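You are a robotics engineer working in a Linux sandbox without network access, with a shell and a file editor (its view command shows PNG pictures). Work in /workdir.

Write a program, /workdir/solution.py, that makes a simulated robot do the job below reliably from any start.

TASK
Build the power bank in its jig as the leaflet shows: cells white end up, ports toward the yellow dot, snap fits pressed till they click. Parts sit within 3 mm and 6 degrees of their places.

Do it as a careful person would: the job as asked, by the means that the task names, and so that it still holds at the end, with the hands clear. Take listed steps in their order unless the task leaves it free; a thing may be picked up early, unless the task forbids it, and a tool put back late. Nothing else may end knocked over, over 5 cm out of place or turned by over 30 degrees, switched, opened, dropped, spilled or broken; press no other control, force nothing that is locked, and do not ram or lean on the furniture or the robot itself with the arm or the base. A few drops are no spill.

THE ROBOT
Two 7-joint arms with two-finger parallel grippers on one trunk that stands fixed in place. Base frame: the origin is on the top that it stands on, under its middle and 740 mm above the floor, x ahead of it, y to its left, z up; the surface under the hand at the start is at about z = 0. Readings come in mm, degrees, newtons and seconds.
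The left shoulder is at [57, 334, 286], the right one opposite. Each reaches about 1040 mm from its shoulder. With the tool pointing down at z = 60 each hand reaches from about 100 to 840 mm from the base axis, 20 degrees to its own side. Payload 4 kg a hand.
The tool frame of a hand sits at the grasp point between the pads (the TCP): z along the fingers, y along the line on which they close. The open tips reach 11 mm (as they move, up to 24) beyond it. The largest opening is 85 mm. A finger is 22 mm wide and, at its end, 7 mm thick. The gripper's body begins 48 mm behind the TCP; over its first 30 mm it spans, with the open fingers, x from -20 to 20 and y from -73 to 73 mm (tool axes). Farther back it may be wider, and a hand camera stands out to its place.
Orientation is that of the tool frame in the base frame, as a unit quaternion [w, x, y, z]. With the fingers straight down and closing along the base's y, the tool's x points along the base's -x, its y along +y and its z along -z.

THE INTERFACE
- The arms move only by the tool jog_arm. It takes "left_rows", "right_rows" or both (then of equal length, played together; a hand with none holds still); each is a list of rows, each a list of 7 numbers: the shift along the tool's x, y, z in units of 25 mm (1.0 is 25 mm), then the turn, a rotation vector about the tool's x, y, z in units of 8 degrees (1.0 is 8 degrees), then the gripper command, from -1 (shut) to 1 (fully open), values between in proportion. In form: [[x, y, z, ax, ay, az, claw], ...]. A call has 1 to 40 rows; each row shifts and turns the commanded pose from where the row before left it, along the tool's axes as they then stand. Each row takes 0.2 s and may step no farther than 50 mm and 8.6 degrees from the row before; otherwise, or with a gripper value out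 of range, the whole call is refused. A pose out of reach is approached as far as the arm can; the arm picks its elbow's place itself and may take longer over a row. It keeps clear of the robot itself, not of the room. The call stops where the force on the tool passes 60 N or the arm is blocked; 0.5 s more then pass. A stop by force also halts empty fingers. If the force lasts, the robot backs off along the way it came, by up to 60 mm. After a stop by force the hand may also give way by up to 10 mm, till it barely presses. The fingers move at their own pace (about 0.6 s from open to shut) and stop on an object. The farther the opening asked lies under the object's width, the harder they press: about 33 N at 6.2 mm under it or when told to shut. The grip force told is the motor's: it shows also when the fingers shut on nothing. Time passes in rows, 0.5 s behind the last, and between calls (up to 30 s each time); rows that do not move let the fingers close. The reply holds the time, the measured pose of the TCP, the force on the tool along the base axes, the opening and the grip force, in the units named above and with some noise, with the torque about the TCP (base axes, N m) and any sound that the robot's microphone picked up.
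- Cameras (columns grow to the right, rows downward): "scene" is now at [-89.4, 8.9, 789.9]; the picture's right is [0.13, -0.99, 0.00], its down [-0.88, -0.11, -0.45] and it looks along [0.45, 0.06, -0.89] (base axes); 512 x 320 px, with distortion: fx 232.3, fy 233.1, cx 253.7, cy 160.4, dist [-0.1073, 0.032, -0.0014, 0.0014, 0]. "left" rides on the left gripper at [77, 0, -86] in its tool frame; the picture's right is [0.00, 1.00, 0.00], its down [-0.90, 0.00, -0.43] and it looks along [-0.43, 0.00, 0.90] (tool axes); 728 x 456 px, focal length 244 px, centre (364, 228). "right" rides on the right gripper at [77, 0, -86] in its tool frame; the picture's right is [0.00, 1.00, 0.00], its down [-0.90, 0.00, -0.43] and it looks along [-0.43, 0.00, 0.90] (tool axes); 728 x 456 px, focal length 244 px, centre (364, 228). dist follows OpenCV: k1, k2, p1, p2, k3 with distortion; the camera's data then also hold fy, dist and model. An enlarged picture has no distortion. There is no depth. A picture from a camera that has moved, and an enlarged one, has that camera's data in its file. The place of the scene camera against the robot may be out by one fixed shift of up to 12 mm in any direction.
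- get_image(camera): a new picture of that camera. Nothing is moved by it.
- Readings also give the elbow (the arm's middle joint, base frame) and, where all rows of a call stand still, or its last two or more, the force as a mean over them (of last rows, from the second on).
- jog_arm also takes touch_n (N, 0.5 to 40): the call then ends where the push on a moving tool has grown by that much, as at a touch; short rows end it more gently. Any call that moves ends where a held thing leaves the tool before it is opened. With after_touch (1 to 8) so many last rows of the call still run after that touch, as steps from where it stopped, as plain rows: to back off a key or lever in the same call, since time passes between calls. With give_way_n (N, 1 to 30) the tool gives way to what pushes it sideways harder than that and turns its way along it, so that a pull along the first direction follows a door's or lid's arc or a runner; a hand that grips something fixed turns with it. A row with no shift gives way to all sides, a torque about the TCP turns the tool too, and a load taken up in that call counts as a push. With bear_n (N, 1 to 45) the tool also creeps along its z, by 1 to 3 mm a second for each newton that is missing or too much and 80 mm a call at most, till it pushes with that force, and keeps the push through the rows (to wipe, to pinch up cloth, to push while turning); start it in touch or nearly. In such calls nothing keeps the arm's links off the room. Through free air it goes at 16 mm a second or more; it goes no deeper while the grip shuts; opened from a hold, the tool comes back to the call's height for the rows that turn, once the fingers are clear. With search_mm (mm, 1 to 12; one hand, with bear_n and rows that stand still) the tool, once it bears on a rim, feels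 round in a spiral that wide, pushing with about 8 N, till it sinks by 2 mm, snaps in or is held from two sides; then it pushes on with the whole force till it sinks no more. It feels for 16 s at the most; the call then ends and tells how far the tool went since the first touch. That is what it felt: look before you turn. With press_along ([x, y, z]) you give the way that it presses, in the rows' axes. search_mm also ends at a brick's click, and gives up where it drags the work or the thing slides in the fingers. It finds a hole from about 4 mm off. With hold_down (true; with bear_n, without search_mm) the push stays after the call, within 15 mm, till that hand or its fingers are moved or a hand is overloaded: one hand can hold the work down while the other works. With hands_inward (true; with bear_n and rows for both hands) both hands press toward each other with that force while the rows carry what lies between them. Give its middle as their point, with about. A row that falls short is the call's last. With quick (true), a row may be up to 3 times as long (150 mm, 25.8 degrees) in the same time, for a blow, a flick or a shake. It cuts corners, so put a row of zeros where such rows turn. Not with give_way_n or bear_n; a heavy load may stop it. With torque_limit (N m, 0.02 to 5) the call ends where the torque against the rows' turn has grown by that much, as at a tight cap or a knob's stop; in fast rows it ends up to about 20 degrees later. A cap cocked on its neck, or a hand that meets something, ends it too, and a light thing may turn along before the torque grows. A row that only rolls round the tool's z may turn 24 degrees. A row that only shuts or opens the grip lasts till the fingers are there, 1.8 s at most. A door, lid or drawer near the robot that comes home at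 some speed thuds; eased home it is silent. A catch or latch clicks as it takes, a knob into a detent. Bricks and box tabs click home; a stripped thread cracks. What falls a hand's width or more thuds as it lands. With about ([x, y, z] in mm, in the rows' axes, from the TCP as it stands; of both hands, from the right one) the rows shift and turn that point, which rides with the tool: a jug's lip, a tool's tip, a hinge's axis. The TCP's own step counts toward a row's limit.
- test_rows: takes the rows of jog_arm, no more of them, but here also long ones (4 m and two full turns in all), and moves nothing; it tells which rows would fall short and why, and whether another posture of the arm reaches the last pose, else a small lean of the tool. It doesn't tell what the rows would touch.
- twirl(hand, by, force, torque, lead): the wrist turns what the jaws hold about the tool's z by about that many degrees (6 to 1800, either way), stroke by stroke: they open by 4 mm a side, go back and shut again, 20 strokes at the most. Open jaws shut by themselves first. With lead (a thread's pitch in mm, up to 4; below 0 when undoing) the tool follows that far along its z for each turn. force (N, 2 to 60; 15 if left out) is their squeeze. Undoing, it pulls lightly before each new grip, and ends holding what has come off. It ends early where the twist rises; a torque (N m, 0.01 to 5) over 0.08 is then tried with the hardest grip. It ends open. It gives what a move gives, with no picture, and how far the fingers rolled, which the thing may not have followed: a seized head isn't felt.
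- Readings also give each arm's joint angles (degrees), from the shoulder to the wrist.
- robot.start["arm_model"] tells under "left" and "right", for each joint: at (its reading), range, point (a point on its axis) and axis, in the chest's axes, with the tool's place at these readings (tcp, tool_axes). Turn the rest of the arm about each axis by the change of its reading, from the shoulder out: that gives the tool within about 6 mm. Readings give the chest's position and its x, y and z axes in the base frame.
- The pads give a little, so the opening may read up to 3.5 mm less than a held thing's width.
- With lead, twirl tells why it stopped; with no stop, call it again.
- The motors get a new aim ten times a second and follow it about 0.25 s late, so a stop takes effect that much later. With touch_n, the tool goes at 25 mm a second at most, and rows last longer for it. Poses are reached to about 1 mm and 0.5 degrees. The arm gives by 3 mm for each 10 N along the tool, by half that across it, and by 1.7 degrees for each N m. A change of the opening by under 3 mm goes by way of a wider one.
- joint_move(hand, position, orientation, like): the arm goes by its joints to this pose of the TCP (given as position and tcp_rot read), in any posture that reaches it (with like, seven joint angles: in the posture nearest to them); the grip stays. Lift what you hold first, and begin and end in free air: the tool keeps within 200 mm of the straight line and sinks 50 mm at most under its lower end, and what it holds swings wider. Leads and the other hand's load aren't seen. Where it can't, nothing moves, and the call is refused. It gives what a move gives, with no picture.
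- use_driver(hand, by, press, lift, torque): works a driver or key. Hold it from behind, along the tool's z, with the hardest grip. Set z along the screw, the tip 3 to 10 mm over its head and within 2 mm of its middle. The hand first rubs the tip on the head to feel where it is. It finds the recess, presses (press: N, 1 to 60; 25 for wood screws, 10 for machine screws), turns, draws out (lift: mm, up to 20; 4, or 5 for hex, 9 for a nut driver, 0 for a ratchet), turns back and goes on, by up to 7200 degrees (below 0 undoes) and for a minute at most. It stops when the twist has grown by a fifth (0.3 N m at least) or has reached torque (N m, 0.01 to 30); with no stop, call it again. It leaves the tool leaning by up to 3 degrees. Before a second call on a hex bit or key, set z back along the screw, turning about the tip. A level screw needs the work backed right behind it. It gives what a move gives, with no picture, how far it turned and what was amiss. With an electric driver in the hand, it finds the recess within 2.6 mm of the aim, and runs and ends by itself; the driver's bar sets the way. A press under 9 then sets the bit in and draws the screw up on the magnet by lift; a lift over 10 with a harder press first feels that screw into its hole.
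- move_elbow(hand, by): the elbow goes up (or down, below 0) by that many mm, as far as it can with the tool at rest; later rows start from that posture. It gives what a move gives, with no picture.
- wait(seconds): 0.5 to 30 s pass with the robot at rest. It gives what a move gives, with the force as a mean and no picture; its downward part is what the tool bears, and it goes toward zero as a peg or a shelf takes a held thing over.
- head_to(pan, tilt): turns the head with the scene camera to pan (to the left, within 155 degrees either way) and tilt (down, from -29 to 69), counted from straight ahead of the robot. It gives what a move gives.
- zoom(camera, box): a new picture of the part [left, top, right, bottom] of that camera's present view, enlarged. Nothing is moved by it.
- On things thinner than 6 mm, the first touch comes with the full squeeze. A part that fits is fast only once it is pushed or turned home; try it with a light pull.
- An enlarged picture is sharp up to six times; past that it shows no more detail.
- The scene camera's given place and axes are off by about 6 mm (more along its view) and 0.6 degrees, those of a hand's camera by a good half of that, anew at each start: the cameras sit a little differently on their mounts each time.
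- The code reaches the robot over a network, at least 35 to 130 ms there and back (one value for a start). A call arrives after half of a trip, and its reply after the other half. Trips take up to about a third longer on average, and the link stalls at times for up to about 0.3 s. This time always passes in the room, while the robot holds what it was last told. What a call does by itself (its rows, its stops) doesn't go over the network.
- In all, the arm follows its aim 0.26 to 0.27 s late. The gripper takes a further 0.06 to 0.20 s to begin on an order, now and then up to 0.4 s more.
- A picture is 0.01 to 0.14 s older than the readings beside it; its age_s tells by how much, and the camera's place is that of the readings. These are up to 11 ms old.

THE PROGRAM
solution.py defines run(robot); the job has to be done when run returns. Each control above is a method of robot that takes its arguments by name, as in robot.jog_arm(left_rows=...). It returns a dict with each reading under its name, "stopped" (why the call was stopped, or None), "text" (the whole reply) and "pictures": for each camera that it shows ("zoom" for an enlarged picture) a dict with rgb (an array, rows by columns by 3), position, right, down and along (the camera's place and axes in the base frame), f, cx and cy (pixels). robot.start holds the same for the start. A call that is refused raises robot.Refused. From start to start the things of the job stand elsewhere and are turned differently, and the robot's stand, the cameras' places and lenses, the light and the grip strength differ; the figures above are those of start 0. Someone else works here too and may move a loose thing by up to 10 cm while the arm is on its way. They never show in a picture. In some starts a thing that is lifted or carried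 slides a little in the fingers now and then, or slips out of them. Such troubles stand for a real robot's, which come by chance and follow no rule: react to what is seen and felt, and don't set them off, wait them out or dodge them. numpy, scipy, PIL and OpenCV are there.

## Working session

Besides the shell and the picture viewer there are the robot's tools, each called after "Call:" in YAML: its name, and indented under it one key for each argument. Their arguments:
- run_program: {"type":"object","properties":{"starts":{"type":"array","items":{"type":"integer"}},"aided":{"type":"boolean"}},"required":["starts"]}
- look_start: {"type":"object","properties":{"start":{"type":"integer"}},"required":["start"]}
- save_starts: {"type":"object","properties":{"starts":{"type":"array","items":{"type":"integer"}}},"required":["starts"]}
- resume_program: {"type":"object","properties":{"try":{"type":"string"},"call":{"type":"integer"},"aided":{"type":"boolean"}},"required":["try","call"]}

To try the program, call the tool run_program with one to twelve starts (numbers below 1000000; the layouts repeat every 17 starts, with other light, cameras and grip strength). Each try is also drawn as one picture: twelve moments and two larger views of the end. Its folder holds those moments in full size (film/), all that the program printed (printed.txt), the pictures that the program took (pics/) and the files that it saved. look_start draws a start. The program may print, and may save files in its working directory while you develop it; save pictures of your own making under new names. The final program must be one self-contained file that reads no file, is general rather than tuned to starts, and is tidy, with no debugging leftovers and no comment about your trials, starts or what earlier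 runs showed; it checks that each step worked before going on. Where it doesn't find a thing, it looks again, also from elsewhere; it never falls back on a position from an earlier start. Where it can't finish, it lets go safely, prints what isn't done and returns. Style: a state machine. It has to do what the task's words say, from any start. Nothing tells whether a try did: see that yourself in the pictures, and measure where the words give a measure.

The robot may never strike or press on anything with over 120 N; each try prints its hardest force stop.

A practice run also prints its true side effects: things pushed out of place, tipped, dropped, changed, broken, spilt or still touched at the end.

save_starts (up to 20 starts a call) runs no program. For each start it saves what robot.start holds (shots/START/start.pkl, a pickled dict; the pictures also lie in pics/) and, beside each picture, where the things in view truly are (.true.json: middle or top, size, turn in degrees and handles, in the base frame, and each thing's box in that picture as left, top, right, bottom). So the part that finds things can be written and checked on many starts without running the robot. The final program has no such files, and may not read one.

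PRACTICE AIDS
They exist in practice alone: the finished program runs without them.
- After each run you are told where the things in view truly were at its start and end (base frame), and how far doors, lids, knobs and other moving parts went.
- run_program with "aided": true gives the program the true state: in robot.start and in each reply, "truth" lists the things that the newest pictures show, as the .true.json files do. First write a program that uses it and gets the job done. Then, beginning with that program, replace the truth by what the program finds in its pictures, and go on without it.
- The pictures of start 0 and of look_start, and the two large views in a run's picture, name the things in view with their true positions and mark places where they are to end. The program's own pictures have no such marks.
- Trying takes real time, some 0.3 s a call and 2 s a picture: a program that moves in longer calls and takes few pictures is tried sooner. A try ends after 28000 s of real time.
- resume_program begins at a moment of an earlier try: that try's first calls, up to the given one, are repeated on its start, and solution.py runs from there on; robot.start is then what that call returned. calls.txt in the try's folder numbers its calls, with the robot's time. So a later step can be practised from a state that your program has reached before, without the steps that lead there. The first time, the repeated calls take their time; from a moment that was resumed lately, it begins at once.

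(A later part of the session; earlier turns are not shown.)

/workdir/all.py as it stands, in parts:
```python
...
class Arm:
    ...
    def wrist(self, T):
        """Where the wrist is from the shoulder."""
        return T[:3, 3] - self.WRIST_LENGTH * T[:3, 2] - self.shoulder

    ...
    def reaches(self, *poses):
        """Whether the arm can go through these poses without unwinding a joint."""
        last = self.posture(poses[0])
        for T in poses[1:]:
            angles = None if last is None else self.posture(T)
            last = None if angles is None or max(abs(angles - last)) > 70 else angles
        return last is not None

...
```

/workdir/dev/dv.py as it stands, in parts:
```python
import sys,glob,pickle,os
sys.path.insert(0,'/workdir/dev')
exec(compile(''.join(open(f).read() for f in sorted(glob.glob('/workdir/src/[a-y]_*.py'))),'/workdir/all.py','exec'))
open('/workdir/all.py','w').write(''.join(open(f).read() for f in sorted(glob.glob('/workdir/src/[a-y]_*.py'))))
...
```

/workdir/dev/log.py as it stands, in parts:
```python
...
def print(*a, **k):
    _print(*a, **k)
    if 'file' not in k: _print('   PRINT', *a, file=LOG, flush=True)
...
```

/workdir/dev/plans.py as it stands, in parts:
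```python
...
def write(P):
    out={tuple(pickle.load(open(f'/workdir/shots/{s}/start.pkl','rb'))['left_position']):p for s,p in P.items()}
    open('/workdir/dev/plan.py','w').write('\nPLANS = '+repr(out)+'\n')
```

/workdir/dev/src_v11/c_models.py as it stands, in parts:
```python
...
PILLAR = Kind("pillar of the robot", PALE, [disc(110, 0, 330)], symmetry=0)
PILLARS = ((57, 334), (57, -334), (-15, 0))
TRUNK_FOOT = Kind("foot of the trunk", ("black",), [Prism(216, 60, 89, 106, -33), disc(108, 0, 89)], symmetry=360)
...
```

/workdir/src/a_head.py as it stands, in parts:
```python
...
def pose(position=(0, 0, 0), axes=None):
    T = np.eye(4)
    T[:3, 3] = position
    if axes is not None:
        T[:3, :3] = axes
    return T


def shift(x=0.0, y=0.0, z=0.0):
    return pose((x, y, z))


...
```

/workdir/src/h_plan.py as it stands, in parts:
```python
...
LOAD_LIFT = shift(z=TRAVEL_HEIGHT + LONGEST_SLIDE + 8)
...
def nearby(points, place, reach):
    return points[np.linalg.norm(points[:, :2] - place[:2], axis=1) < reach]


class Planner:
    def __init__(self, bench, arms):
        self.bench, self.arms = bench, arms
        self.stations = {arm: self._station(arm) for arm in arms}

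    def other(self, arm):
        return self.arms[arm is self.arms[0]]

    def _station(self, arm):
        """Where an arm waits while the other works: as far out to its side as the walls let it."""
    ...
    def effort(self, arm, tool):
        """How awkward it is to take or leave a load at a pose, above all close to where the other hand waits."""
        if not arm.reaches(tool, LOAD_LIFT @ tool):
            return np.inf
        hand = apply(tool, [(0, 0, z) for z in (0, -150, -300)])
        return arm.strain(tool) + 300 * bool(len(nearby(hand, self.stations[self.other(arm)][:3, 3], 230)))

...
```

```bash
cd /workdir/dev; grep -o "\['.*" /tmp/f2.txt | sort | uniq -c; (for s in 113 169; do timeout 100 python3 dry.py fallen $s | grep "!!\|PRINT\|lies" | grep -v hand-mat | head -14; echo; done > /tmp/d1.txt &) ; for s in 178 171; do timeout 100 python3 dry.py fallen $s | grep "!!\|PRINT\|lies" | grep -v hand-mat| head -14; echo; done; sleep 4; cat /tmp/d1.txt; (timeout 330 python3 dry.py fallen "range(56,100)" > /tmp/g1.txt 2>&1 &); timeout 330 python3 dry.py fallen "range(100,146)" > /tmp/g2.txt 2>&1; cat /tmp/g1.txt /tmp/g2.txt > /tmp/g.txt; wc -l /tmp/g.txt; grep -v " ok " /tmp/g.txt; python3 - <<'EOF'
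import re
def rd(f): return {l.split()[0]:re.sub(r'cpu=\d+ ','',l.strip()) for l in open(f)}
a,b=rd('/tmp/f2.txt'),rd('/tmp/g.txt')
for k in b:
    if a.get(k)!=b[k]: print('-',a.get(k));print('+',b[k])
EOF
```

```text
      1 ['arms']
      1 ['hand-leaflet']
      1 ['hand-mat', 'pole']
     43 ['hand-mat']
      2 ['hand-part']
      1 ['pole']
      1 ['wall']
   28 lies torch reflector [540. 224.   6.] yaw -120 tilt 180
   55 !! pole joint detour left [224. -93. 144.] 82
   56 !! pole joint detour left [224. -93. 144.] 82
   56 !! pole joint detour left [ 201. -134.  143.] 55
   56 !! pole joint detour left [ 171. -175.  142.] 27
   58 !! pole joint detour left [ 171. -175.  142.] 27
   58 !! pole jog detour left [ 171. -175.  121.] 26
   58 !! pole jog detour left [ 171. -175.  100.] 27
   58 !! pole jog detour left [ 171. -175.   80.] 24
   58 !! pole jog detour left [ 171. -175.   59.] 24
   59 !! pole jog detour left [ 171. -175.   38.] 21
   61 !! pole jog detour left [ 171. -175.   25.] 20
   62 lies torch reflector [ 190. -175.    7.] yaw 0 tilt 90
   63 !! pole jog detour left [ 171. -175.   21.] 21

   15 !! pole joint choose left [296. -89. 144.] 97
   15 !! pole joint choose left [281. -99. 140.] 84
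   15 !! pole joint choose left [ 266. -108.  134.] 71
   15 !! pole joint choose left [ 251. -117.  129.] 58
   17 !! pole joint choose left [ 251. -117.  129.] 58
   17 !! pole jog choose left [ 251. -117.  108.] 57
   17 !! pole jog choose left [ 251. -117.   87.] 57
   19 !! pole jog examine left [260. -99.  76.] 60
   19 !! pole jog examine left [270. -82.  66.] 62
   19 !! pole jog examine left [279. -65.  55.] 63
   20 !! pole jog take left [280. -63.  55.] 63
   21 !! pole jog take left [293. -61.  44.] 69
   21 !! pole jog take left [305. -58.  34.] 75
   23 !! pole jog take left [316. -56.  25.] 80

   25 lies stopper stand [386.  38.   5.] yaw -166 tilt 0
   39 PRINT The cell is not where it was seen.
   39 !! arms jog examine left [331. -55. 179.] 84
   40 !! arms joint search left [331. -55. 177.] 89
   40 !! arms joint search left [331. -54. 176.] 95
  101 lies cell [190. -50.   9.] yaw -0 tilt 90
  140 lies cell [240. -51.  33.] yaw -150 tilt 0
  171 PRINT The power bank is built.

   21 !! arms joint detour right [196.  31. 157.] 86
   22 !! arms joint detour right [196.  31. 157.] 86
   22 !! pole joint detour right [190.  57. 156.] 85
   22 !! arms joint detour right [190.  57. 156.] 86
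   22 !! pole joint detour right [182.  84. 156.] 66
   22 !! pole joint detour right [170. 112. 156.] 48
   23 !! pole joint detour right [170. 112. 156.] 48
   23 !! pole jog detour right [170. 112. 136.] 47
   24 !! pole jog detour right [170. 112. 116.] 47
   24 !! pole jog detour right [170. 112.  95.] 48
   24 !! pole jog detour right [170. 112.  75.] 47
   24 !! pole jog detour right [170. 112.  54.] 47
   26 !! pole jog detour right [170. 112.  42.] 47
   28 !! pole jog detour right [170. 112.  30.] 47

89 /tmp/g.txt
- 57 FAIL cell [ 306. -104.    9.] yaw -89 tilt 90 t=193 ex 3 det 0 ho 0 se 19 tr 0
+ 57 ok cell [ 306. -104.    9.] yaw -89 tilt 90 t=106 ex 3 det 2 ho 0 se 0 tr 0
- 67 ok button [ 385. -161.    6.] yaw -99 tilt 90 t=115 ex 4 det 3 ho 0 se 0 tr 0 ['hand-mat']
+ 67 ok button [ 385. -161.    6.] yaw -99 tilt 90 t=94 ex 3 det 2 ho 0 se 0 tr 0 ['hand-mat']
- 68 ok cell [241. -61.  33.] yaw 12 tilt 180 t=142 ex 4 det 3 ho 0 se 0 tr 0
+ 68 ok cell [241. -61.  33.] yaw 12 tilt 180 t=112 ex 3 det 2 ho 0 se 0 tr 0
- 69 ok cell [ 416. -138.    9.] yaw 70 tilt 90 t=127 ex 4 det 3 ho 0 se 0 tr 0
+ 69 ok cell [ 416. -138.    9.] yaw 70 tilt 90 t=103 ex 3 det 2 ho 0 se 0 tr 0
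- 75 ok torch lens [ 353. -275.    8.] yaw 129 tilt 90 t=90 ex 3 det 2 ho 0 se 0 tr 0 ['hand-mat']
+ 75 ok torch lens [ 353. -275.    8.] yaw 129 tilt 90 t=91 ex 3 det 2 ho 0 se 0 tr 0 ['hand-mat']
- 76 ok button [ 354. -223.    6.] yaw -108 tilt 90 t=98 ex 3 det 2 ho 0 se 0 tr 0 ['hand-mat']
+ 76 ok button [ 354. -223.    6.] yaw -108 tilt 90 t=100 ex 3 det 2 ho 0 se 0 tr 0 ['hand-mat', 'wall']
- 79 ok dust stopper [ 351. -395.    8.] yaw -17 tilt 90 t=125 ex 4 det 3 ho 0 se 0 tr 0
+ 79 ok dust stopper [ 351. -395.    8.] yaw -17 tilt 90 t=121 ex 4 det 3 ho 0 se 0 tr 0
- 80 ok dust stopper [188. 153.   8.] yaw -162 tilt 90 t=108 ex 3 det 2 ho 0 se 0 tr 0
+ 80 ok dust stopper [188. 153.   8.] yaw -162 tilt 90 t=191 ex 5 det 4 ho 0 se 0 tr 0
- 85 ok dust stopper [323.  36.   8.] yaw -83 tilt 90 t=137 ex 5 det 4 ho 0 se 0 tr 0
+ 85 ok dust stopper [323.  36.   8.] yaw -83 tilt 90 t=139 ex 5 det 4 ho 0 se 0 tr 0
- 88 ok torch reflector [469. 104.   6.] yaw 25 tilt 180 t=117 ex 3 det 2 ho 0 se 0 tr 0 ['hand-mat']
+ 88 ok torch reflector [469. 104.   6.] yaw 25 tilt 180 t=110 ex 3 det 2 ho 0 se 0 tr 0 ['hand-mat']
- 93 ok dust stopper [323. -63.   8.] yaw -85 tilt 90 t=99 ex 3 det 2 ho 0 se 0 tr 0
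+ 93 ok dust stopper [323. -63.   8.] yaw -85 tilt 90 t=118 ex 4 det 3 ho 0 se 0 tr 0
- 96 ok cell [ 431. -365.    9.] yaw 32 tilt 90 t=147 ex 5 det 3 ho 0 se 0 tr 0
+ 96 ok cell [ 431. -365.    9.] yaw 32 tilt 90 t=105 ex 3 det 2 ho 0 se 0 tr 0
- 102 ok dust stopper [ 293. -251.    7.] yaw 28 tilt 180 t=115 ex 3 det 2 ho 0 se 0 tr 0
+ 102 ok dust stopper [ 293. -251.    7.] yaw 28 tilt 180 t=113 ex 3 det 2 ho 0 se 0 tr 0
- 103 ok cell [ 481. -141.   33.] yaw -165 tilt 180 t=216 ex 7 det 6 ho 0 se 0 tr 0
+ 103 ok cell [ 481. -141.   33.] yaw -165 tilt 180 t=113 ex 3 det 2 ho 0 se 0 tr 0 ['arms', 'hand-pillar ', 'pole']
- 107 ok torch reflector [319. -36.   6.] yaw -6 tilt 180 t=127 ex 4 det 3 ho 0 se 0 tr 0 ['hand-mat']
+ 107 ok torch reflector [319. -36.   6.] yaw -6 tilt 180 t=114 ex 3 det 2 ho 0 se 0 tr 0 ['hand-mat']
- 109 ok cell [ 361. -214.   33.] yaw -20 tilt 180 t=174 ex 5 det 4 ho 0 se 0 tr 0
+ 109 ok cell [ 361. -214.   33.] yaw -20 tilt 180 t=144 ex 4 det 3 ho 0 se 0 tr 0
- 113 FAIL cell [ 347. -280.    9.] yaw 135 tilt 90 t=230 ex 2 det 0 ho 0 se 20 tr 0
+ 113 ok cell [ 347. -280.    9.] yaw 135 tilt 90 t=171 ex 5 det 3 ho 0 se 3 tr 1 ['arms']
- 116 ok dust stopper [ 316. -125.    8.] yaw -29 tilt 90 t=126 ex 4 det 3 ho 0 se 0 tr 0
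+ 116 ok dust stopper [ 316. -125.    8.] yaw -29 tilt 90 t=116 ex 3 det 2 ho 0 se 0 tr 0
- 117 ok torch reflector [176.  -1.   6.] yaw 59 tilt 180 t=115 ex 4 det 3 ho 0 se 0 tr 0 ['hand-mat']
+ 117 ok torch reflector [176.  -1.   6.] yaw 59 tilt 180 t=103 ex 3 det 2 ho 0 se 0 tr 0 ['hand-mat']
- 119 ok cell [444. -18.  33.] yaw 3 tilt 180 t=193 ex 6 det 5 ho 0 se 0 tr 0
+ 119 ok cell [444. -18.  33.] yaw 3 tilt 180 t=101 ex 3 det 2 ho 0 se 0 tr 0 ['pole']
- 120 ok cell [243. -53.   9.] yaw 146 tilt 90 t=126 ex 4 det 3 ho 0 se 0 tr 0
+ 120 ok cell [243. -53.   9.] yaw 146 tilt 90 t=102 ex 3 det 2 ho 0 se 0 tr 0
- 128 ok cell [459. 174.   9.] yaw 107 tilt 90 t=119 ex 3 det 2 ho 0 se 0 tr 0
+ 128 ok cell [459. 174.   9.] yaw 107 tilt 90 t=129 ex 3 det 2 ho 0 se 0 tr 0
- 130 ok button [ 335. -222.    6.] yaw 45 tilt 90 t=99 ex 3 det 2 ho 0 se 0 tr 0 ['hand-mat']
+ 130 ok button [ 335. -222.    6.] yaw 45 tilt 90 t=95 ex 3 det 2 ho 0 se 0 tr 0 ['hand-mat']
- 135 ok dust stopper [457. -33.   5.] yaw 128 tilt 90 t=155 ex 5 det 4 ho 0 se 0 tr 0
+ 135 ok dust stopper [457. -33.   5.] yaw 128 tilt 90 t=103 ex 3 det 2 ho 0 se 0 tr 0
- 142 ok cell [ 309. -112.   33.] yaw 121 tilt 180 t=149 ex 4 det 3 ho 0 se 0 tr 0
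+ 142 ok cell [ 309. -112.   33.] yaw 121 tilt 180 t=126 ex 3 det 2 ho 0 se 0 tr 0
```

```bash
cd /workdir; python3 - <<'EOF'
p='src/h_plan.py'
s=open(p).read()
s=s.replace('''        if not arm.reaches(tool, LOAD_LIFT @ tool):
            return np.inf
''','''        if not arm.reaches(tool, LOAD_LIFT @ tool) or not clear_of_trunk(arm, tool):
            return np.inf
''')
s=s.replace('''class Planner:
''','''def clear_of_trunk(arm, tool):
    """Whether an arm's links pass the trunk, also while the tool stands back from this pose."""
    wrists = np.array([arm.wrist(tool @ shift(z=-back)) for back in (0, 95)])
    links = arm.shoulder + np.linspace(0, wrists, 12).reshape(-1, 3)
    return not len(nearby(links, TRUNK, 95))


class Planner:
''')
open(p,'w').write(s)
p='src/c_models.py'
s=open(p).read()
s=s.replace("PILLARS = ((57, 334), (57, -334), (-15, 0))","TRUNK = (-15, 0)\nPILLARS = ((57, 334), (57, -334), TRUNK)")
open(p,'w').write(s)
EOF
cd dev; (timeout 250 python3 dry.py fallen "[103,119,169,171,178,113,148,199,76,80,57,185,165]" > /tmp/g1.txt 2>&1 &); timeout 130 python3 dry.py near "range(0,40)" > /tmp/g2.txt 2>&1; timeout 100 python3 dry.py full "[3,12,8]" > /tmp/g3.txt 2>&1; cat /tmp/g1.txt /tmp/g3.txt; wc -l /tmp/g2.txt; grep "FAIL\|\['" /tmp/g2.txt
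```

```text
103 ok cell [ 481. -141.   33.] yaw -165 tilt 180 t=127 cpu=11 ex 3 det 2 ho 0 se 0 tr 0 
119 ok cell [444. -18.  33.] yaw 3 tilt 180 t=111 cpu=10 ex 3 det 2 ho 0 se 0 tr 0 
169 ok cell [425. -29.  33.] yaw 34 tilt 180 t=108 cpu=10 ex 3 det 2 ho 0 se 0 tr 0 
171 ok torch lens [331. -53.   8.] yaw -169 tilt 90 t=96 cpu=8 ex 3 det 2 ho 0 se 0 tr 0 ['hand-mat']
178 ok torch reflector [276.  51.   6.] yaw -102 tilt 180 t=132 cpu=16 ex 4 det 3 ho 0 se 0 tr 0 ['hand-mat']
113 ok cell [ 347. -280.    9.] yaw 135 tilt 90 t=171 cpu=10 ex 5 det 3 ho 0 se 3 tr 1 ['arms']
148 ok cell [221. -18.  33.] yaw 148 tilt 180 t=184 cpu=16 ex 5 det 4 ho 0 se 0 tr 0 
199 ok cell [339.   6.   9.] yaw -118 tilt 90 t=193 cpu=16 ex 6 det 4 ho 0 se 0 tr 0 
76 ok button [ 354. -223.    6.] yaw -108 tilt 90 t=100 cpu=7 ex 3 det 2 ho 0 se 0 tr 0 ['hand-mat', 'wall']
80 ok dust stopper [188. 153.   8.] yaw -162 tilt 90 t=94 cpu=13 ex 3 det 2 ho 0 se 0 tr 0 
57 ok cell [ 306. -104.    9.] yaw -89 tilt 90 t=106 cpu=6 ex 3 det 2 ho 0 se 0 tr 0 
185 ok cell [327. -43.   9.] yaw -75 tilt 90 t=107 cpu=7 ex 3 det 2 ho 0 se 0 tr 0 
165 ok torch lens [210.  46.   8.] yaw 25 tilt 90 t=102 cpu=10 ex 3 det 2 ho 0 se 0 tr 0 ['hand-mat']
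3 ok full t=456 cpu=37 ex 18 det 0 ho 0 se 0 tr 0 
12 FAIL full t=385 cpu=28 ex 9 det 1 ho 0 se 22 tr 0 
40 /tmp/g2.txt
9 ok top cap [109.   8.   5.] yaw -78 tilt 0 t=49 cpu=2 ex 1 det 0 ho 0 se 0 tr 0 ['arms']
20 ok torch lens [ 99. -76.   4.] yaw 20 tilt 0 t=40 cpu=2 ex 1 det 0 ho 0 se 0 tr 0 ['pole']
```

```bash
cd /workdir; cat src/d_fit.py src/e_find.py | cut -c1-130
```

```text
# ------------------------------------------------------------------ fitting shapes to edges

def visible_edges(kind, T, view, cover=()):
    """The edges of a thing at pose T that a view shows; cover lists (prisms, pose) in the way."""
    eye = apply(inv(T), view.eye)
    points, directions = map(np.concatenate, zip(*[p.edges(eye) for p in kind.prisms]))
    seen = view.inside(view.project(apply(T, points)), 4)
    for solid in kind.solids:
        seen &= ~solid.hides(points, eye, -0.35)
    for prisms, place, margin in [(view.hand, view.tool, 0.7), *[(p, at, 0.3) for p, at in cover]]:
        back = inv(place)
        local, local_eye = apply(back @ T, points), apply(back, view.eye)
        for solid in prisms:
            seen &= ~solid.hides(local, local_eye, margin)
    return points[seen], directions[seen]


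def edge_pixels(points, directions, T, view):
    """Pixel places of edge points, the edges' normals in the picture, and mm per pixel."""
    world = apply(T, points)
    pixels = view.project(world)
    along = view.project(apply(T, points + 0.1 * directions)) - pixels
    along /= np.linalg.norm(along, axis=1, keepdims=True) + 1e-9
    return pixels, np.c_[-along[:, 1], along[:, 0]], view.pixel_size(world)


def find_edges(view, pixels, normals, scale, reach):
    """The way along each normal to the likeliest edge (pixels), and that edge's strength."""
    span = max(reach / np.median(scale), 1.0)
    steps = np.arange(-int(4 * span) - 3, int(4 * span) + 4) * 0.5
    line = pixels[:, None] + steps[:, None] * normals[:, None]
    aside = np.c_[normals[:, 1], -normals[:, 0]][:, None] * 1.5
    tone = view.tone(0.8)
    profile = (sample(tone, line - aside) + sample(tone, line) + sample(tone, line + aside)) / 3
    slope = np.linalg.norm(profile[:, 2:] - profile[:, :-2], axis=2)
    left, here, right = slope[:, :-2], slope[:, 1:-1], slope[:, 2:]
    steps = steps[2:-2]
    merit = np.sqrt(here) * (here >= left) * (here > right) * np.exp(-0.5 * (steps / span) ** 2)
    best = np.arange(len(pixels)), merit.argmax(1)
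    curve = np.minimum(left[best] - 2 * here[best] + right[best], -1e-6)
    offset = steps[best[1]] + np.clip(0.25 * (left[best] - right[best]) / curve, -0.25, 0.25)
    return offset, here[best] * (merit[best] > 0)


def edge_weights(strength):
    return np.clip(strength / 0.3 - 0.15, 0, 1)


@dataclass
class Fit:
    pose: np.ndarray
    support: float      # share of the expected edges that were found in their places
    count: int          # number of edge points in view


def fit_edges(kind, T, views, freedom, frame=None, cover=(), reaches=(2.0, 1.4, 1.0, 0.7, 0.5, 0.4)):
    """Refines the pose T.  freedom holds how far it may shift and turn about each axis of frame."""
    if frame is None:
        frame = flat(*apply(T, kind.middle), heading(kind.lengthwise(T)))
    freedom = np.asarray(freedom, float)
    free = np.flatnonzero(freedom)
    local, step = inv(frame) @ T, np.zeros(6)
    support, count = 0.0, 0
    for reach in reaches:
        now = frame @ twist(step) @ local
        nudged = [frame @ twist(step + 0.05 * np.eye(6)[k]) @ local for k in free]
        rows, misses, weights, slack = [], [], [], []
        for view in views:
            points, directions = visible_edges(kind, now, view, cover)
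            if len(points) < 4:
                continue
            pixels, normals, scale = edge_pixels(points, directions, now, view)
            offset, strength = find_edges(view, pixels, normals, scale, reach)
            rows.append(np.stack([((view.project(apply(N, points)) - pixels) * normals).sum(1) * scale / 0.05
                                  for N in nudged], 1))
            misses.append(offset * scale)
            weights.append(edge_weights(strength))
            slack.append(np.maximum(0.45, 0.8 * scale))
        if not rows:
            return Fit(T, 0.0, 0)
        J, miss, weight, slack = map(np.concatenate, (rows, misses, weights, slack))
        prior = 0.5 / freedom[free] ** 2
        change = np.zeros(len(free))
        for _ in range(5):
            w = weight / (1 + ((miss - J @ change) / np.maximum(0.5 * reach, 0.5 * slack)) ** 2) ** 2
            change = np.linalg.solve(J.T @ (J * w[:, None]) + np.diag(prior), J.T @ (w * miss) - prior * step[free])
        step[free] += change
        support = float(np.mean(np.minimum(2 * weight, 1) * (abs(miss - J @ change) < slack)))
        count = len(miss)
    return Fit(frame @ twist(step) @ local, support, count)


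def hole_support(kind, T, views, cover):
    """How well views bear out a thing's holes, which tell best which side is up; a half if none shows."""
    holes = copy(kind)
    holes.prisms = [prism for prism in kind.prisms if prism.hole]
    fit = holes.prisms and fit_edges(holes, T, views, (1, 1, 0, 0, 0, 0), cover=cover, reaches=(0.7, 0.4))
    return fit.support if fit and fit.count > 15 else 0.5


def scan_edges(kind, poses, view, blur, cover=()):
    """How well the picture's edges bear out each of many poses near the first."""
    points, directions = visible_edges(kind, poses[0], view, cover)
    if len(points) < 4:
        return np.zeros(len(poses))
    _, normals, scale = edge_pixels(points, directions, poses[0], view)
    sigma = max(round(blur / np.median(scale), 1), 0.8)
    tone = view.tone(sigma)
    pixels = view.project(np.einsum("kij,nj->kni", poses[:, :3, :3], points) + poses[:, None, :3, 3])
    step = sample(tone, pixels + sigma * normals) - sample(tone, pixels - sigma * normals)
    return np.tanh(np.linalg.norm(step, axis=2) / 1.2).mean(1)


def calibrate(views, jig, cover=()):
    """Finds the jig's pose and each camera's error on its mount from views of the jig by hand."""
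    sides = list(views)
    unknown = np.zeros(3 + 6 * len(sides))
    seen = []
    for side in sides:
        for view in views[side]:
            seen.append((sides.index(side), view, fit_jig(view, jig, cover)))
    seen = [(k, view, fit.pose) for k, view, fit in seen if fit.support > 0.4]
    marks = np.array([(x, y, PLATE_TOP) for x in (-80, 0, 80) for y in (-28, 28)], float)
    targets = [view.project(apply(T, marks)) for _, view, T in seen]

    def misses(values):
        T = jig @ flat(values[0], values[1], 0, values[2])
        out = [values[3:] * np.tile([0.01] * 3 + [0.1] * 3, len(sides))]
        for (k, view, _), target in zip(seen, targets):
            view.remount(values[3 + 6 * k:9 + 6 * k])
            world = apply(T, marks)
            out.append(((view.project(world) - target) * view.pixel_size(world)[:, None]).ravel())
        return np.concatenate(out)

    result = least_squares(misses, unknown, loss="soft_l1", f_scale=0.3)
    values = result.x
    misses(values)
    errors = {side: values[3 + 6 * k:9 + 6 * k] + CLOSE_RANGE_TRIM for k, side in enumerate(sides)}
    used = min(sum(k == i for k, _, _ in seen) for i in range(len(sides)))
    return jig @ flat(values[0], values[1], 0, values[2]), errors, used, float(np.sqrt(np.mean(result.fun ** 2)))


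def fit_jig(view, jig, cover=()):
    """The jig's pose as one view of an uncalibrated camera shows it."""
    for xy, z, yaw, blur in ((around(18, 2), [0], [0], 1.8), (around(3, 1), around(8, 4), around(2, 1), 0.8)):
        poses = spread(jig, list(product(xy, xy, z, [0], [0], yaw)), jig)
        jig = poses[scan_edges(JIG, poses, view, blur, cover).argmax()]
    return fit_edges(JIG, jig, [view], (9, 9, 9, 1, 1, 3), cover=cover)


# ------------------------------------------------------------------ finding things by outline

def resting(kind, tilt, level=0.0):
    """The pose of a thing turned by tilt that lies on a level, its middle over the origin."""
    T = tilt @ shift(*-kind.middle)
    return shift(z=level - apply(T, kind.corners)[:, 2].min()) @ T


def reversed_pose(kind, T):
    """The thing turned half round about the vertical through its middle."""
    middle = shift(*apply(T, kind.middle))
    return middle @ turn("z", 180) @ inv(middle) @ T


class Evidence:
    """How each pixel of a view speaks for or against a kind of thing.

    A score is 1 where the whole outline has the kind's colours and nothing around it has.
    """
    UNSEEN = 0.4

    def __init__(self, kind, view, taken):
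        self.kind, self.view = kind, view
        mask, ground = view.mask(*kind.colours) & ~taken, view.mask(*GROUND) & ~view.hand_mask
        holes, _ = ndimage.label(~mask)
        areas = np.bincount(holes.ravel())
        bare = np.bincount(holes.ravel(), ground.ravel()) > 0.5 * areas
        small = areas * view.pixel_size(view.on_level(view.size / 2, 0)) ** 2 < 450
        self.own = (mask | (small & (~bare | kind.long))[holes]) & ~view.hand_mask
        blurred_rim = (cv2.dilate(self.own.astype(np.uint8), np.ones((3, 3))) > 0) & ~view.mask("mat")
        merit = np.select([self.own, blurred_rim, ground, taken], [1, 0.7, -0.2 if kind.glossy else -1, self.UNSEEN])
        self.merit = merit.astype(np.float32) - self.UNSEEN

    def _window(self, near, radius, size):
        """The part of the picture around a pixel, no finer than the kind needs."""
        kind = self.kind
        zoom = min(2.0, size / (0.55 if kind.small else 1.6))
        reach = radius + 0.65 * np.linalg.norm(kind.size) / size + 8 / zoom
        corner, side = np.floor(near - reach), int(2 * reach * zoom) + 2
        warp = np.float32(np.c_[zoom * np.eye(2), (0.5 - corner) * zoom - 0.5])
        return corner, zoom, [cv2.warpAffine(image.astype(np.float32), warp, (side, side))
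                              for image in (self.merit, self.own)]

    def match(self, rest, near, radius):
        """The score and pose of the best place near a pixel for a thing that lies like rest."""
        kind, view, height = self.kind, self.view, apply(rest, self.kind.middle)[2]
        size = max(float(view.pixel_size(view.on_level(near, height))), 0.02)
        corner, zoom, (merit, own) = self._window(near, radius, size)
        rim = int(np.clip(4 * zoom / size, 3, 6))
        spill = 1.3 if kind.small else 0.8

        def place(yaw, pixel, radius):
            x, y, _ = view.on_level(pixel, height)
            polygons = [(p - pixel) * zoom for p in view.outlines(kind.solids, flat(x, y, 0, yaw) @ rest)]
            anchor = np.ceil(-np.concatenate(polygons).min(0).clip(max=0)) + rim + 1
            shape = (np.concatenate(polygons).max(0).clip(min=0) + anchor + rim + 2).astype(int)
            low, high = ((pixel - corner + way * radius) * zoom + way + 0.5 for way in (-1, 1))
            low, high = np.clip([low, high + 1], 0, len(own)).astype(int)
            if shape.max() > 2 * len(own) or (high <= low).any():
                return -1.0, yaw, pixel
            fine = paint(np.zeros(4 * shape[::-1], np.uint8), [4 * (p + anchor + 0.5) for p in polygons])
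            body = cv2.resize(fine.astype(np.float32), tuple(shape), interpolation=cv2.INTER_AREA)
            ring = cv2.dilate(body, np.ones((2 * rim + 1,) * 2)) - cv2.dilate(body, np.ones((3, 3)))
            options = dict(anchor=tuple(anchor.astype(int)), borderType=cv2.BORDER_CONSTANT)
            score = (cv2.filter2D(merit, -1, body / body.sum(), **options)
                     - cv2.filter2D(own, -1, spill * ring / ring.sum(), **options))
            _, value, _, at = cv2.minMaxLoc(score[low[1]:high[1], low[0]:high[0]])
            return value + self.UNSEEN, yaw, (low + at + 0.5) / zoom + corner

        round_on_top = not kind.symmetry and abs(rest[2, 2]) > 0.9
        step = 20 if kind.small else 7.5
        yaws = [0] if round_on_top else np.arange(0, 360 if kind is STOPPER else 180, step)
        _, yaw, pixel = max((place(yaw, near, radius) for yaw in yaws), key=itemgetter(0))
        yaws = [0] if round_on_top else yaw + step * np.linspace(-0.8, 0.8, 9)
        score, yaw, pixel = max((place(yaw, pixel, 8 / size) for yaw in yaws), key=itemgetter(0))
        x, y, _ = view.on_level(pixel, height)
        return score, flat(x, y, 0, yaw) @ rest

    def rate(self, thing):
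        """The score of a thing just where it is."""
        body = self.view.covered(thing.kind.solids, thing.pose)
        ring = self.view.covered(thing.kind.solids, thing.pose, 2 + 2 / self.view.scale_at(thing.middle)) & ~body
        return self.UNSEEN + self.merit[body].mean() - self.own[ring].mean() if body.any() and ring.any() else 0.0


def best_thing(kinds, view, taken, near, radius, level):
    """The likeliest thing of these kinds near a pixel.  Upright is tried first."""
    evidence, found = {kind: Evidence(kind, view, taken) for kind in kinds}, []
    for tumbled in (False, True):
        for kind in kinds:
            for tilt in kind.tumbled if tumbled else (UPRIGHT,):
                score, T = evidence[kind].match(resting(kind, tilt, level), near, radius)
                for T in (T, reversed_pose(kind, T))[:1 + bool(kind.spots)]:
                    found.append(Thing(kind, T, score * (0.6 + 0.4 * spot_share(kind, T, view)) - 0.08 * tumbled))
        best = max(found, key=attrgetter("score"))
        if best.score > 0.68:
            break
    return best


def spot_share(kind, T, view):
    """The share of a thing's telltale spots that have their colours; a half if none can be seen."""
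    if not kind.spots:
        return 1.0
    height = apply(inv(T), view.eye)[2]
    spots = [spot for spot in kind.spots if (height > spot[2] + 10 if spot[2] else height < -10)]
    if kind is REFLECTOR and abs(T[2, 2]) < 0.7:      # on its side, its ends mirror the mat
        return 0.7
    if not spots:
        return 0.5
    patch = np.array([(0, 0, 0), (1, 1, 0), (1, -1, 0), (-1, 1, 0), (-1, -1, 0)])
    shaded = {("white",): PALE} if T[2, 2] < 0.7 else {}
    seen, right = np.sum([view.shows(apply(T, place + patch), shaded.get(colours, colours))
                          for *place, colours in spots], (0, 2))
    return right / seen if seen else 0.5


def patches(mask, view, height, areas, allowed=None):
    """The patches of a mask within a range of areas, largest first, each with its middle and radius."""
    _, index, stats, _ = cv2.connectedComponentsWithStats(mask.astype(np.uint8))
    found = []
    for k in 1 + np.argsort(-stats[1:, 4])[:200]:
        left, top, width, tall, area = stats[k]
        middle = np.array([left + width / 2, top + tall / 2])
        place = view.on_level(middle, height)
        if areas[0] < area * view.pixel_size(place) ** 2 < areas[1] and (allowed is None or allowed(place)):
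            found.append((index == k, middle, max(width, tall) / 2))
    return found


def claim(thing, view):
    """The pixels that a thing accounts for.  Other things may lie on the jig and the fixtures."""
    kind, scale = thing.kind, view.scale_at(thing.middle)
    if view.pixel_size(thing.corners).max() <= 0:
        return np.zeros_like(view.hand_mask)
    inside = view.covered(kind.solids, thing.pose, min(2 / scale + 1, 30))
    if kind is LEAFLET:
        margin = view.covered(kind.solids, thing.pose, min(10 / scale, 40))
        return view.covered(kind.solids, thing.pose) | margin & view.mask(*PALE, "black")
    if kind is TRUNK_FOOT:
        return inside | view.covered(kind.solids, thing.pose, min(10 / scale, 40)) & view.mask("black", "steel", "slate")
    if kind is JIG:
        return inside & view.mask("slate") | view.covered(kind.prisms[1:], thing.pose, min(5 / scale, 40))
    if kind in FIXTURES:
        coloured = cv2.dilate(view.mask(*kind.colours).astype(np.uint8), np.ones((5, 5))) > 0
        return inside & coloured & ~view.mask(*CELL.colours)
    return inside


def claims(things, view):
    return np.logical_or.reduce([view.hand_mask] + [claim(thing, view) for thing in things])


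def find_things(view, taken, allowed, kinds, level):
    """The things of some like kinds that a view shows at allowed places outside the taken pixels, lying on a level."""
    kind, found = kinds[0], []
    short, medium, long = np.sort(kind.size)
    areas = (0.15 * long * short, (9 if long > 40 else 3.5) * long * medium)
    height = level + kind.middle[2]
    seeds = view.mask(*kind.colours)
    if kind is CELL:      # from above it shows as a thin ring
        seeds, areas = ndimage.binary_fill_holes(seeds), (0.4 * short ** 2, areas[1])
    thin = np.ones((int(np.clip(2.5 / view.scale_at(view.on_level(view.size / 2, level)), 2, 12)),) * 2, np.uint8)
    seeds = cv2.morphologyEx((seeds & ~taken).astype(np.uint8), cv2.MORPH_OPEN, thin)
    queue = patches(seeds, view, height, areas, allowed)[:12]
    while queue:
        patch, middle, radius = queue.pop(0)
        if (patch & ~taken).sum() < 0.3 * patch.sum():
            continue
        thing = best_thing(kinds, view, taken, middle, radius, level)
        pixels = claim(thing, view)
        if thing.score > 0.5 and (pixels & patch & ~taken).sum() > 0.15 * patch.sum():
            found.append(thing)
            taken = taken | pixels
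            if kind in (CELL, REFLECTOR):
                queue += patches(patch & ~taken, view, height, areas, allowed)
    return found


def bare_share(thing, view):
    """The share of a thing's outline where the view shows the bare ground; None if it is not in view."""
    if view.shows(thing.surface[::3], ())[0].mean() < 0.35:
        return None
    inside = view.covered(thing.kind.solids, thing.pose) & ~view.hand_mask
    return (inside & view.mask(*GROUND)).sum() / max(inside.sum(), 1)


def find_jig(view):
    """The jig's rough pose in a view as a thing, or None."""
    evidence = Evidence(JIG, view, ~view.mask(*JIG.colours, *GROUND, "black") | view.hand_mask)
    x, y, z, colours = JIG.spots[0]
    near_dot = [(x + dx, y + dy, z) for dx, dy in product(around(6, 2), repeat=2)]
    found = []
    for _, middle, radius in patches(view.mask("slate") & ~view.hand_mask, view, 10, (1500, 20000),
                                     lambda place: np.linalg.norm(place) < 900)[:5]:
        score, T = evidence.match(UPRIGHT, middle, 1.5 * radius)
        for T in (T, reversed_pose(JIG, T)):
            if score > 0.7 and view.shows(apply(T, near_dot), colours)[1].mean() > 0.1:
                found.append(Thing(JIG, T, score))
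    return max(found, key=attrgetter("score"), default=None)


def find_leaflet(views, jig):
    """The leaflet that stands behind the jig, by the pale margin along its foot and sides."""
    easel = LEAFLET.solids[0]
    along, heights = np.linspace(-0.47, 0.47, 16) * easel.width, np.linspace(10, 110, 8)

    def border(inset):
        foot = [(easel.lean * inset, y, inset) if inset > 0 else (inset, y, 0) for y in along]
        return np.array(foot + [(easel.lean * z, side * (easel.width / 2 - inset), z)
                                for z in heights for side in (1, -1)])

    best, score = shift(*jig[:2, 3] + (180, 0)), 0.0
    for steps in ((around(100, 5), around(150, 10), around(8, 2)), (around(6, 2), around(10, 2), around(2, 0.5))):
        poses = spread(best, [(x, y, 0, 0, 0, yaw) for x, y, yaw in product(*steps)], best)
        seen, right = 20.0, 0.0
        for points, colours in ((border(5), PALE), (border(-6), GROUND)):
            world = np.einsum("kij,nj->kni", poses[:, :3, :3], points) + poses[:, None, :3, 3]
            for view in views:
                counts = np.sum(view.shows(world, colours), 2)
                seen, right = seen + counts[0], right + counts[1]
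        best, score = poses[(right / seen).argmax()], (right / seen).max()
    return Thing(LEAFLET, best, score)


# ------------------------------------------------------------------ measuring from close by

def measure(thing, views, others, fallen=False):
    """The thing with its pose as views from two places show it.  One that has fallen may lie on another."""
    near = [other for other in others if other.kind not in (LEAFLET, PILLAR) and thing.distance_to(other) < 80]
    guesses, eye = [thing], views[0].eye
    for level in {round(other.top) for other in near if fallen and other.top < 30 and thing.distance_to(other) < 3}:
        if level > thing.level + 4:
            rise = (eye - thing.middle) * (level - thing.level) / (eye - thing.middle)[2]
            guesses.append(replace(thing, pose=shift(*rise) @ thing.pose))
    return max((measure_on_level(guess, views, near, fallen) for guess in guesses),
               key=lambda found: found.score - 0.1 * (found.level > thing.level + 4))


def measure_on_level(thing, views, near, fallen):
    """Measures a thing that lies about as high as was thought, any way up."""
    kind = thing.kind
    views = sorted(views, key=lambda view: -round(thing.hidden_share(view.eye, near) * 3))
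    view = views[-1]
    cover = [(other.kind.solids, other.pose) for other in near if other.top > thing.top + 3 or kind is CELL]
    propped = kind not in FIXTURES and any(thing.distance_to(other) < 3 for other in near)
    masking = [other for other in near if other.top > thing.top + 3 or other.kind in FIXTURES
               or other.top > thing.level + 3 and kind.resembles(other.kind)]
    evidence = Evidence(kind, view, claims([other for other in masking if other.score > 0.7], view))

    def fitted(guess):
        fit = (fit_freely(kind, guess, views, cover) if fallen and kind is SLEEVE
               else fit_resting(kind, guess, views, cover, propped))
        found = Thing(kind, fit.pose, examined=True)
        spots = max(spot_share(kind, fit.pose, view) for view in views)
        found.score = (fit.support + evidence.rate(found)) / 2 * (0.5 + 0.5 * spots)
        if fallen and not kind.small:
            found.score += 0.3 * (hole_support(kind, fit.pose, views, cover) - 0.6)
        return found

    def merit(found):
        as_known = thing.examined and not thing.upright and found.pose[:3, 2] @ thing.pose[:3, 2] > 0.7
        return found.score + (0.05 * kind.small if fallen or kind is STOPPER else 0.2) * found.upright + 0.15 * as_known

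    found = [fitted(thing.pose)]
    for tilt in (UPRIGHT, *kind.tumbled):
        _, T = evidence.match(resting(kind, tilt, thing.level), view.project(thing.middle),
                              (16 if fallen else 10) / view.scale_at(thing.middle))
        two_ways = kind.symmetry == 360 or not kind.long and abs(T[2, 2]) < 0.9
        found += [fitted(T) for T in (T, reversed_pose(kind, T))[:1 + two_ways]]
        if two_ways and kind.small and fallen:
            found.append(fitted(fit_any_heading(kind, T, views, cover)))
        best = max(found, key=merit)
        if best.upright and not fallen and best.score > (0.8 if kind is STOPPER else 0.65):
            break
    return best


def fit_any_heading(kind, T, views, cover):
    """The pose near T, turned any way about the vertical, that the edges bear out best."""
    middle, fits = shift(*apply(T, kind.middle)), []
    for yaw in range(0, 360, 15):
        poses = spread(T, [(x, y, 0, 0, 0, yaw) for x, y in product(around(5, 1), repeat=2)], middle)
        merit = sum(scan_edges(kind, poses, view, 0.6, cover) for view in views)
        fits += [fit_edges(kind, guess, views, (3, 3, 0, 0, 0, 4), cover=cover) for guess in poses[[0, merit.argmax()]]]
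    return max(fits, key=attrgetter("support")).pose


def fit_freely(kind, T, views, cover):
    """Fits a large thing that may lean at any angle."""
    moves = np.array(list(product((0, -1, 1), repeat=6))) * (1, 1, 1, 1.5, 0.3, 0.6)
    for step in (4, 4, 4, 3, 3, 2, 2, 1):
        poses = spread(T, step * moves, T @ shift(*kind.middle))
        T = poses[sum(scan_edges(kind, poses, view, 0.4 * step, cover) for view in views).argmax()]
    return fit_edges(kind, T, views, (3, 3, 3, 4, 2, 4), cover=cover)


def fit_resting(kind, T, views, cover, propped):
    """Fits a thing that lies on the mat or, if another is near enough to prop it, higher up or aslant."""
    def heights(T):
        return apply(T, kind.corners)[:, 2]

    spin = 4 if kind.symmetry or abs(T[2, 2]) < 0.9 else 0
    slope = 12 if kind.long else 24 if kind is CELL and spin else 0
    frame = flat(*apply(T, kind.middle), heading(kind.lengthwise(T)))
    sight = apply(inv(frame), views[-1].eye)
    rises = [rise for rise in around(24, 1.5) if heights(T).min() + rise > -3]
    steps = [(*(sight * rise / sight[2] + (along, 0, 0)), 0, pitch, 0) for rise, along, pitch
             in product(rises, around(min(slope, 4), 2), around(slope, 2))]
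    poses = spread(T, steps, frame)
    merit = sum(scan_edges(kind, poses, view, 0.7, cover) for view in views)
    aloft = fit_edges(kind, poses[merit.argmax()], views, (3, 3, 3, 4 * kind.long, slope / 3, spin), cover=cover)

    up = np.round(T[2, :3]) if abs(T[2, :3]).max() > 0.95 else T[2, :3]
    tilt = Rotation.align_vectors([0, 0, 1], T[:3, :3] @ up)[0].as_rotvec(degrees=True)
    level = spread(T, [(0, 0, 0, *tilt)], shift(*frame[:3, 3]))[0]
    level = spread(level, [(*sight * -heights(level).min() / sight[2], 0, 0, 0)], frame)[0]
    on_mat = fit_edges(kind, level, views, (3, 3, 0, 0, 0, spin), cover=cover)
    raised = heights(aloft.pose).mean() - heights(on_mat.pose).mean() > 1.5
    return aloft if raised and aloft.support > on_mat.support + (0 if propped else 0.25) else on_mat


def shows_seated(thing, view, built):
    """Whether a view shows a thing just where it should be among the built ones, the right way up."""
    cover = [(other.kind.solids, other.pose) for other in built]
    fit = fit_edges(thing.kind, thing.pose, [view], (1.5, 1.5, 0, 0, 0, 0), cover=cover)
    return fit.support > 0.85 and gap(fit.pose, thing.pose)[0] < 2.5 and spot_share(thing.kind, fit.pose, view) > 0.75


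def bite(kind, held):
    """How far a held thing can slide before it leaves the fingers."""
    return float(np.clip(finger_reach(kind.grip[2]) - apply(held, kind.corners)[:, 2].min(), 0, 38))


def squared(kind, held, width):
    """The pose into which fingers that have shut to a width roll a long thing that they took aslant."""
    on_side = abs(held[1, 2]) > 0.8 or width < kind.size[1] - 3.5
    roll = np.degrees(np.arctan2(held[1, 2], held[1, 1])) + 90 * on_side
    T = held @ shift(*kind.middle) @ turn("x", wrap(2 * roll) / 2) @ shift(*-kind.middle)
    return shift(y=-T[1, 2] * width / 2 - T[1, 3]) @ T      # on its side, its underside lies against a pad


def measure_held(kind, held, view):
    """The fit of a thing between the fingers, in which it may have slid or swung; its pose is the tool's frame.

    A small thing shows too little of its distance to tell a slide from a shift across, so it is given one or the other.
    """
    pads, start = view.tool @ shift(z=16), view.tool @ held
    big, spin = not kind.small, 0.5 if kind.symmetry else 0
    best = fit_edges(kind, start, [view], (1.5, 0.5, 1.5 * big, 0, 2 * big, spin), pads)
    merit = best.support + 0.06 - 0.06 * kind.small * max(gap(start, best.pose)[0] - 1.2, 0)
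    slides = sorted(np.arange(-30 if big else -8, bite(kind, held)), key=abs)
    for across, swings in ((around(2 * big, 1), [0]), (around(12 * big, 1.5), around(15, 2.5))):
        poses = spread(start, [(x, 0, z, 0, swing, 0) for x, z, swing in product(across, slides, swings)], pads)
        for k in np.argsort(-scan_edges(kind, poses, view, 0.6))[:6:3]:
            slid = fit_edges(kind, poses[k], [view], (1.5 * big, 0.5, 1.5, 0, 2, spin), pads)
            moved = inv(pads) @ slid.pose @ inv(start) @ pads
            value = slid.support - 0.012 * abs(rotvec(moved)[1]) - 0.008 * abs(moved[0, 3])
            if value > merit:
                best, merit = slid, value
    return Fit(inv(view.tool) @ best.pose, best.support, best.count)
```

```bash
cd /workdir/dev; mkdir -p /tmp/old; cp dry.py r.py lay.pkl /tmp/old/; sed "s#/workdir/src/#/workdir/dev/src_v11/#g; s#/workdir/all.py#/tmp/old/all.py#g; s#sys.path.insert(0,'/workdir/dev')#sys.path.append('/workdir/dev')#" dv.py > /tmp/old/dv.py; (cd /tmp/old; timeout 100 python3 dry.py full "[12]" > /tmp/g1.txt 2>&1 &); timeout 100 python3 dry.py full 12 | grep -v "examine ->\|take ->\|carry ->\|advance ->\|insert ->\|-> TAKE" | head -30; sleep 3; cat /tmp/g1.txt
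```

```text
12 FAIL full t=385 cpu=24 ex 9 det 1 ho 0 se 22 tr 0 
    8 choose -> EXAMINE cpu 2.0 ('left', 'dust stopper [211.  -7.   7.] yaw 84 tilt 0', 'yaw 84 lean -0 w 9 det 1 cost 194')
   24 lies dust stopper [390. -75.   7.] yaw 60 tilt 0
   27 detour -> CHOOSE cpu 1.4 
   33 choose -> EXAMINE cpu 0.3 ('left', 'bottom cap [229. 294.   7.] yaw 105 tilt 0', 'yaw -255 lean -30 w 28 det 0 cost 58')
   57 choose -> EXAMINE cpu 0.2 ('left', 'black cell holder [145. 234.  12.] yaw 102 tilt 0', 'yaw -258 lean -30 w 23 det 0 cost 81')
   80 choose -> EXAMINE cpu 1.3 ('left', 'cell [173. -52.  33.] yaw 82 tilt 0', 'yaw 82 lean -0 w 18 det 0 cost -6')
  103 choose -> EXAMINE cpu 1.1 ('left', 'cell [441. 310.  33.] yaw -2 tilt 0', 'yaw -204 lean -0 w 18 det 0 cost -4')
  129 choose -> EXAMINE cpu 1.0 ('left', 'cell [360. 206.  37.] yaw -0 tilt 0', 'yaw -225 lean -0 w 18 det 0 cost 2')
  152 choose -> EXAMINE cpu 0.8 ('left', 'cell [359. 268.  37.] yaw -1 tilt 0', 'yaw -203 lean -0 w 18 det 0 cost 6')
  177 choose -> EXAMINE cpu 0.6 ('left', 'cell [357. 336.  37.] yaw 1 tilt 0', 'yaw -201 lean -0 w 18 det 0 cost 7')
  202 choose -> EXAMINE cpu 0.4 ('left', 'cell [195.  83.  33.] yaw -1 tilt 0', 'yaw 89 lean -0 w 18 det 0 cost 10')
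  222 choose -> SEARCH cpu 0.0 
  225 search -> CHOOSE cpu 0.1 
  225 choose -> SEARCH cpu 0.0 
  227 search -> CHOOSE cpu 0.1 
  227 choose -> SEARCH cpu 0.0 
  231 search -> CHOOSE cpu 0.2 
  231 choose -> SEARCH cpu 0.0 
  235 search -> CHOOSE cpu 0.2 
  235 choose -> SEARCH cpu 0.0 
  241 search -> CHOOSE cpu 0.2 
  241 choose -> SEARCH cpu 0.0 
  246 search -> CHOOSE cpu 0.2 
  246 choose -> SEARCH cpu 0.0 
  253 search -> CHOOSE cpu 0.3 
  253 choose -> SEARCH cpu 0.0 
  258 search -> CHOOSE cpu 0.2 
  258 choose -> SEARCH cpu 0.0 
  278 search -> CHOOSE cpu 0.6 
12 ok full t=483 cpu=26 ex 18 det 1 ho 0 se 0 tr 0 ['pole']
```

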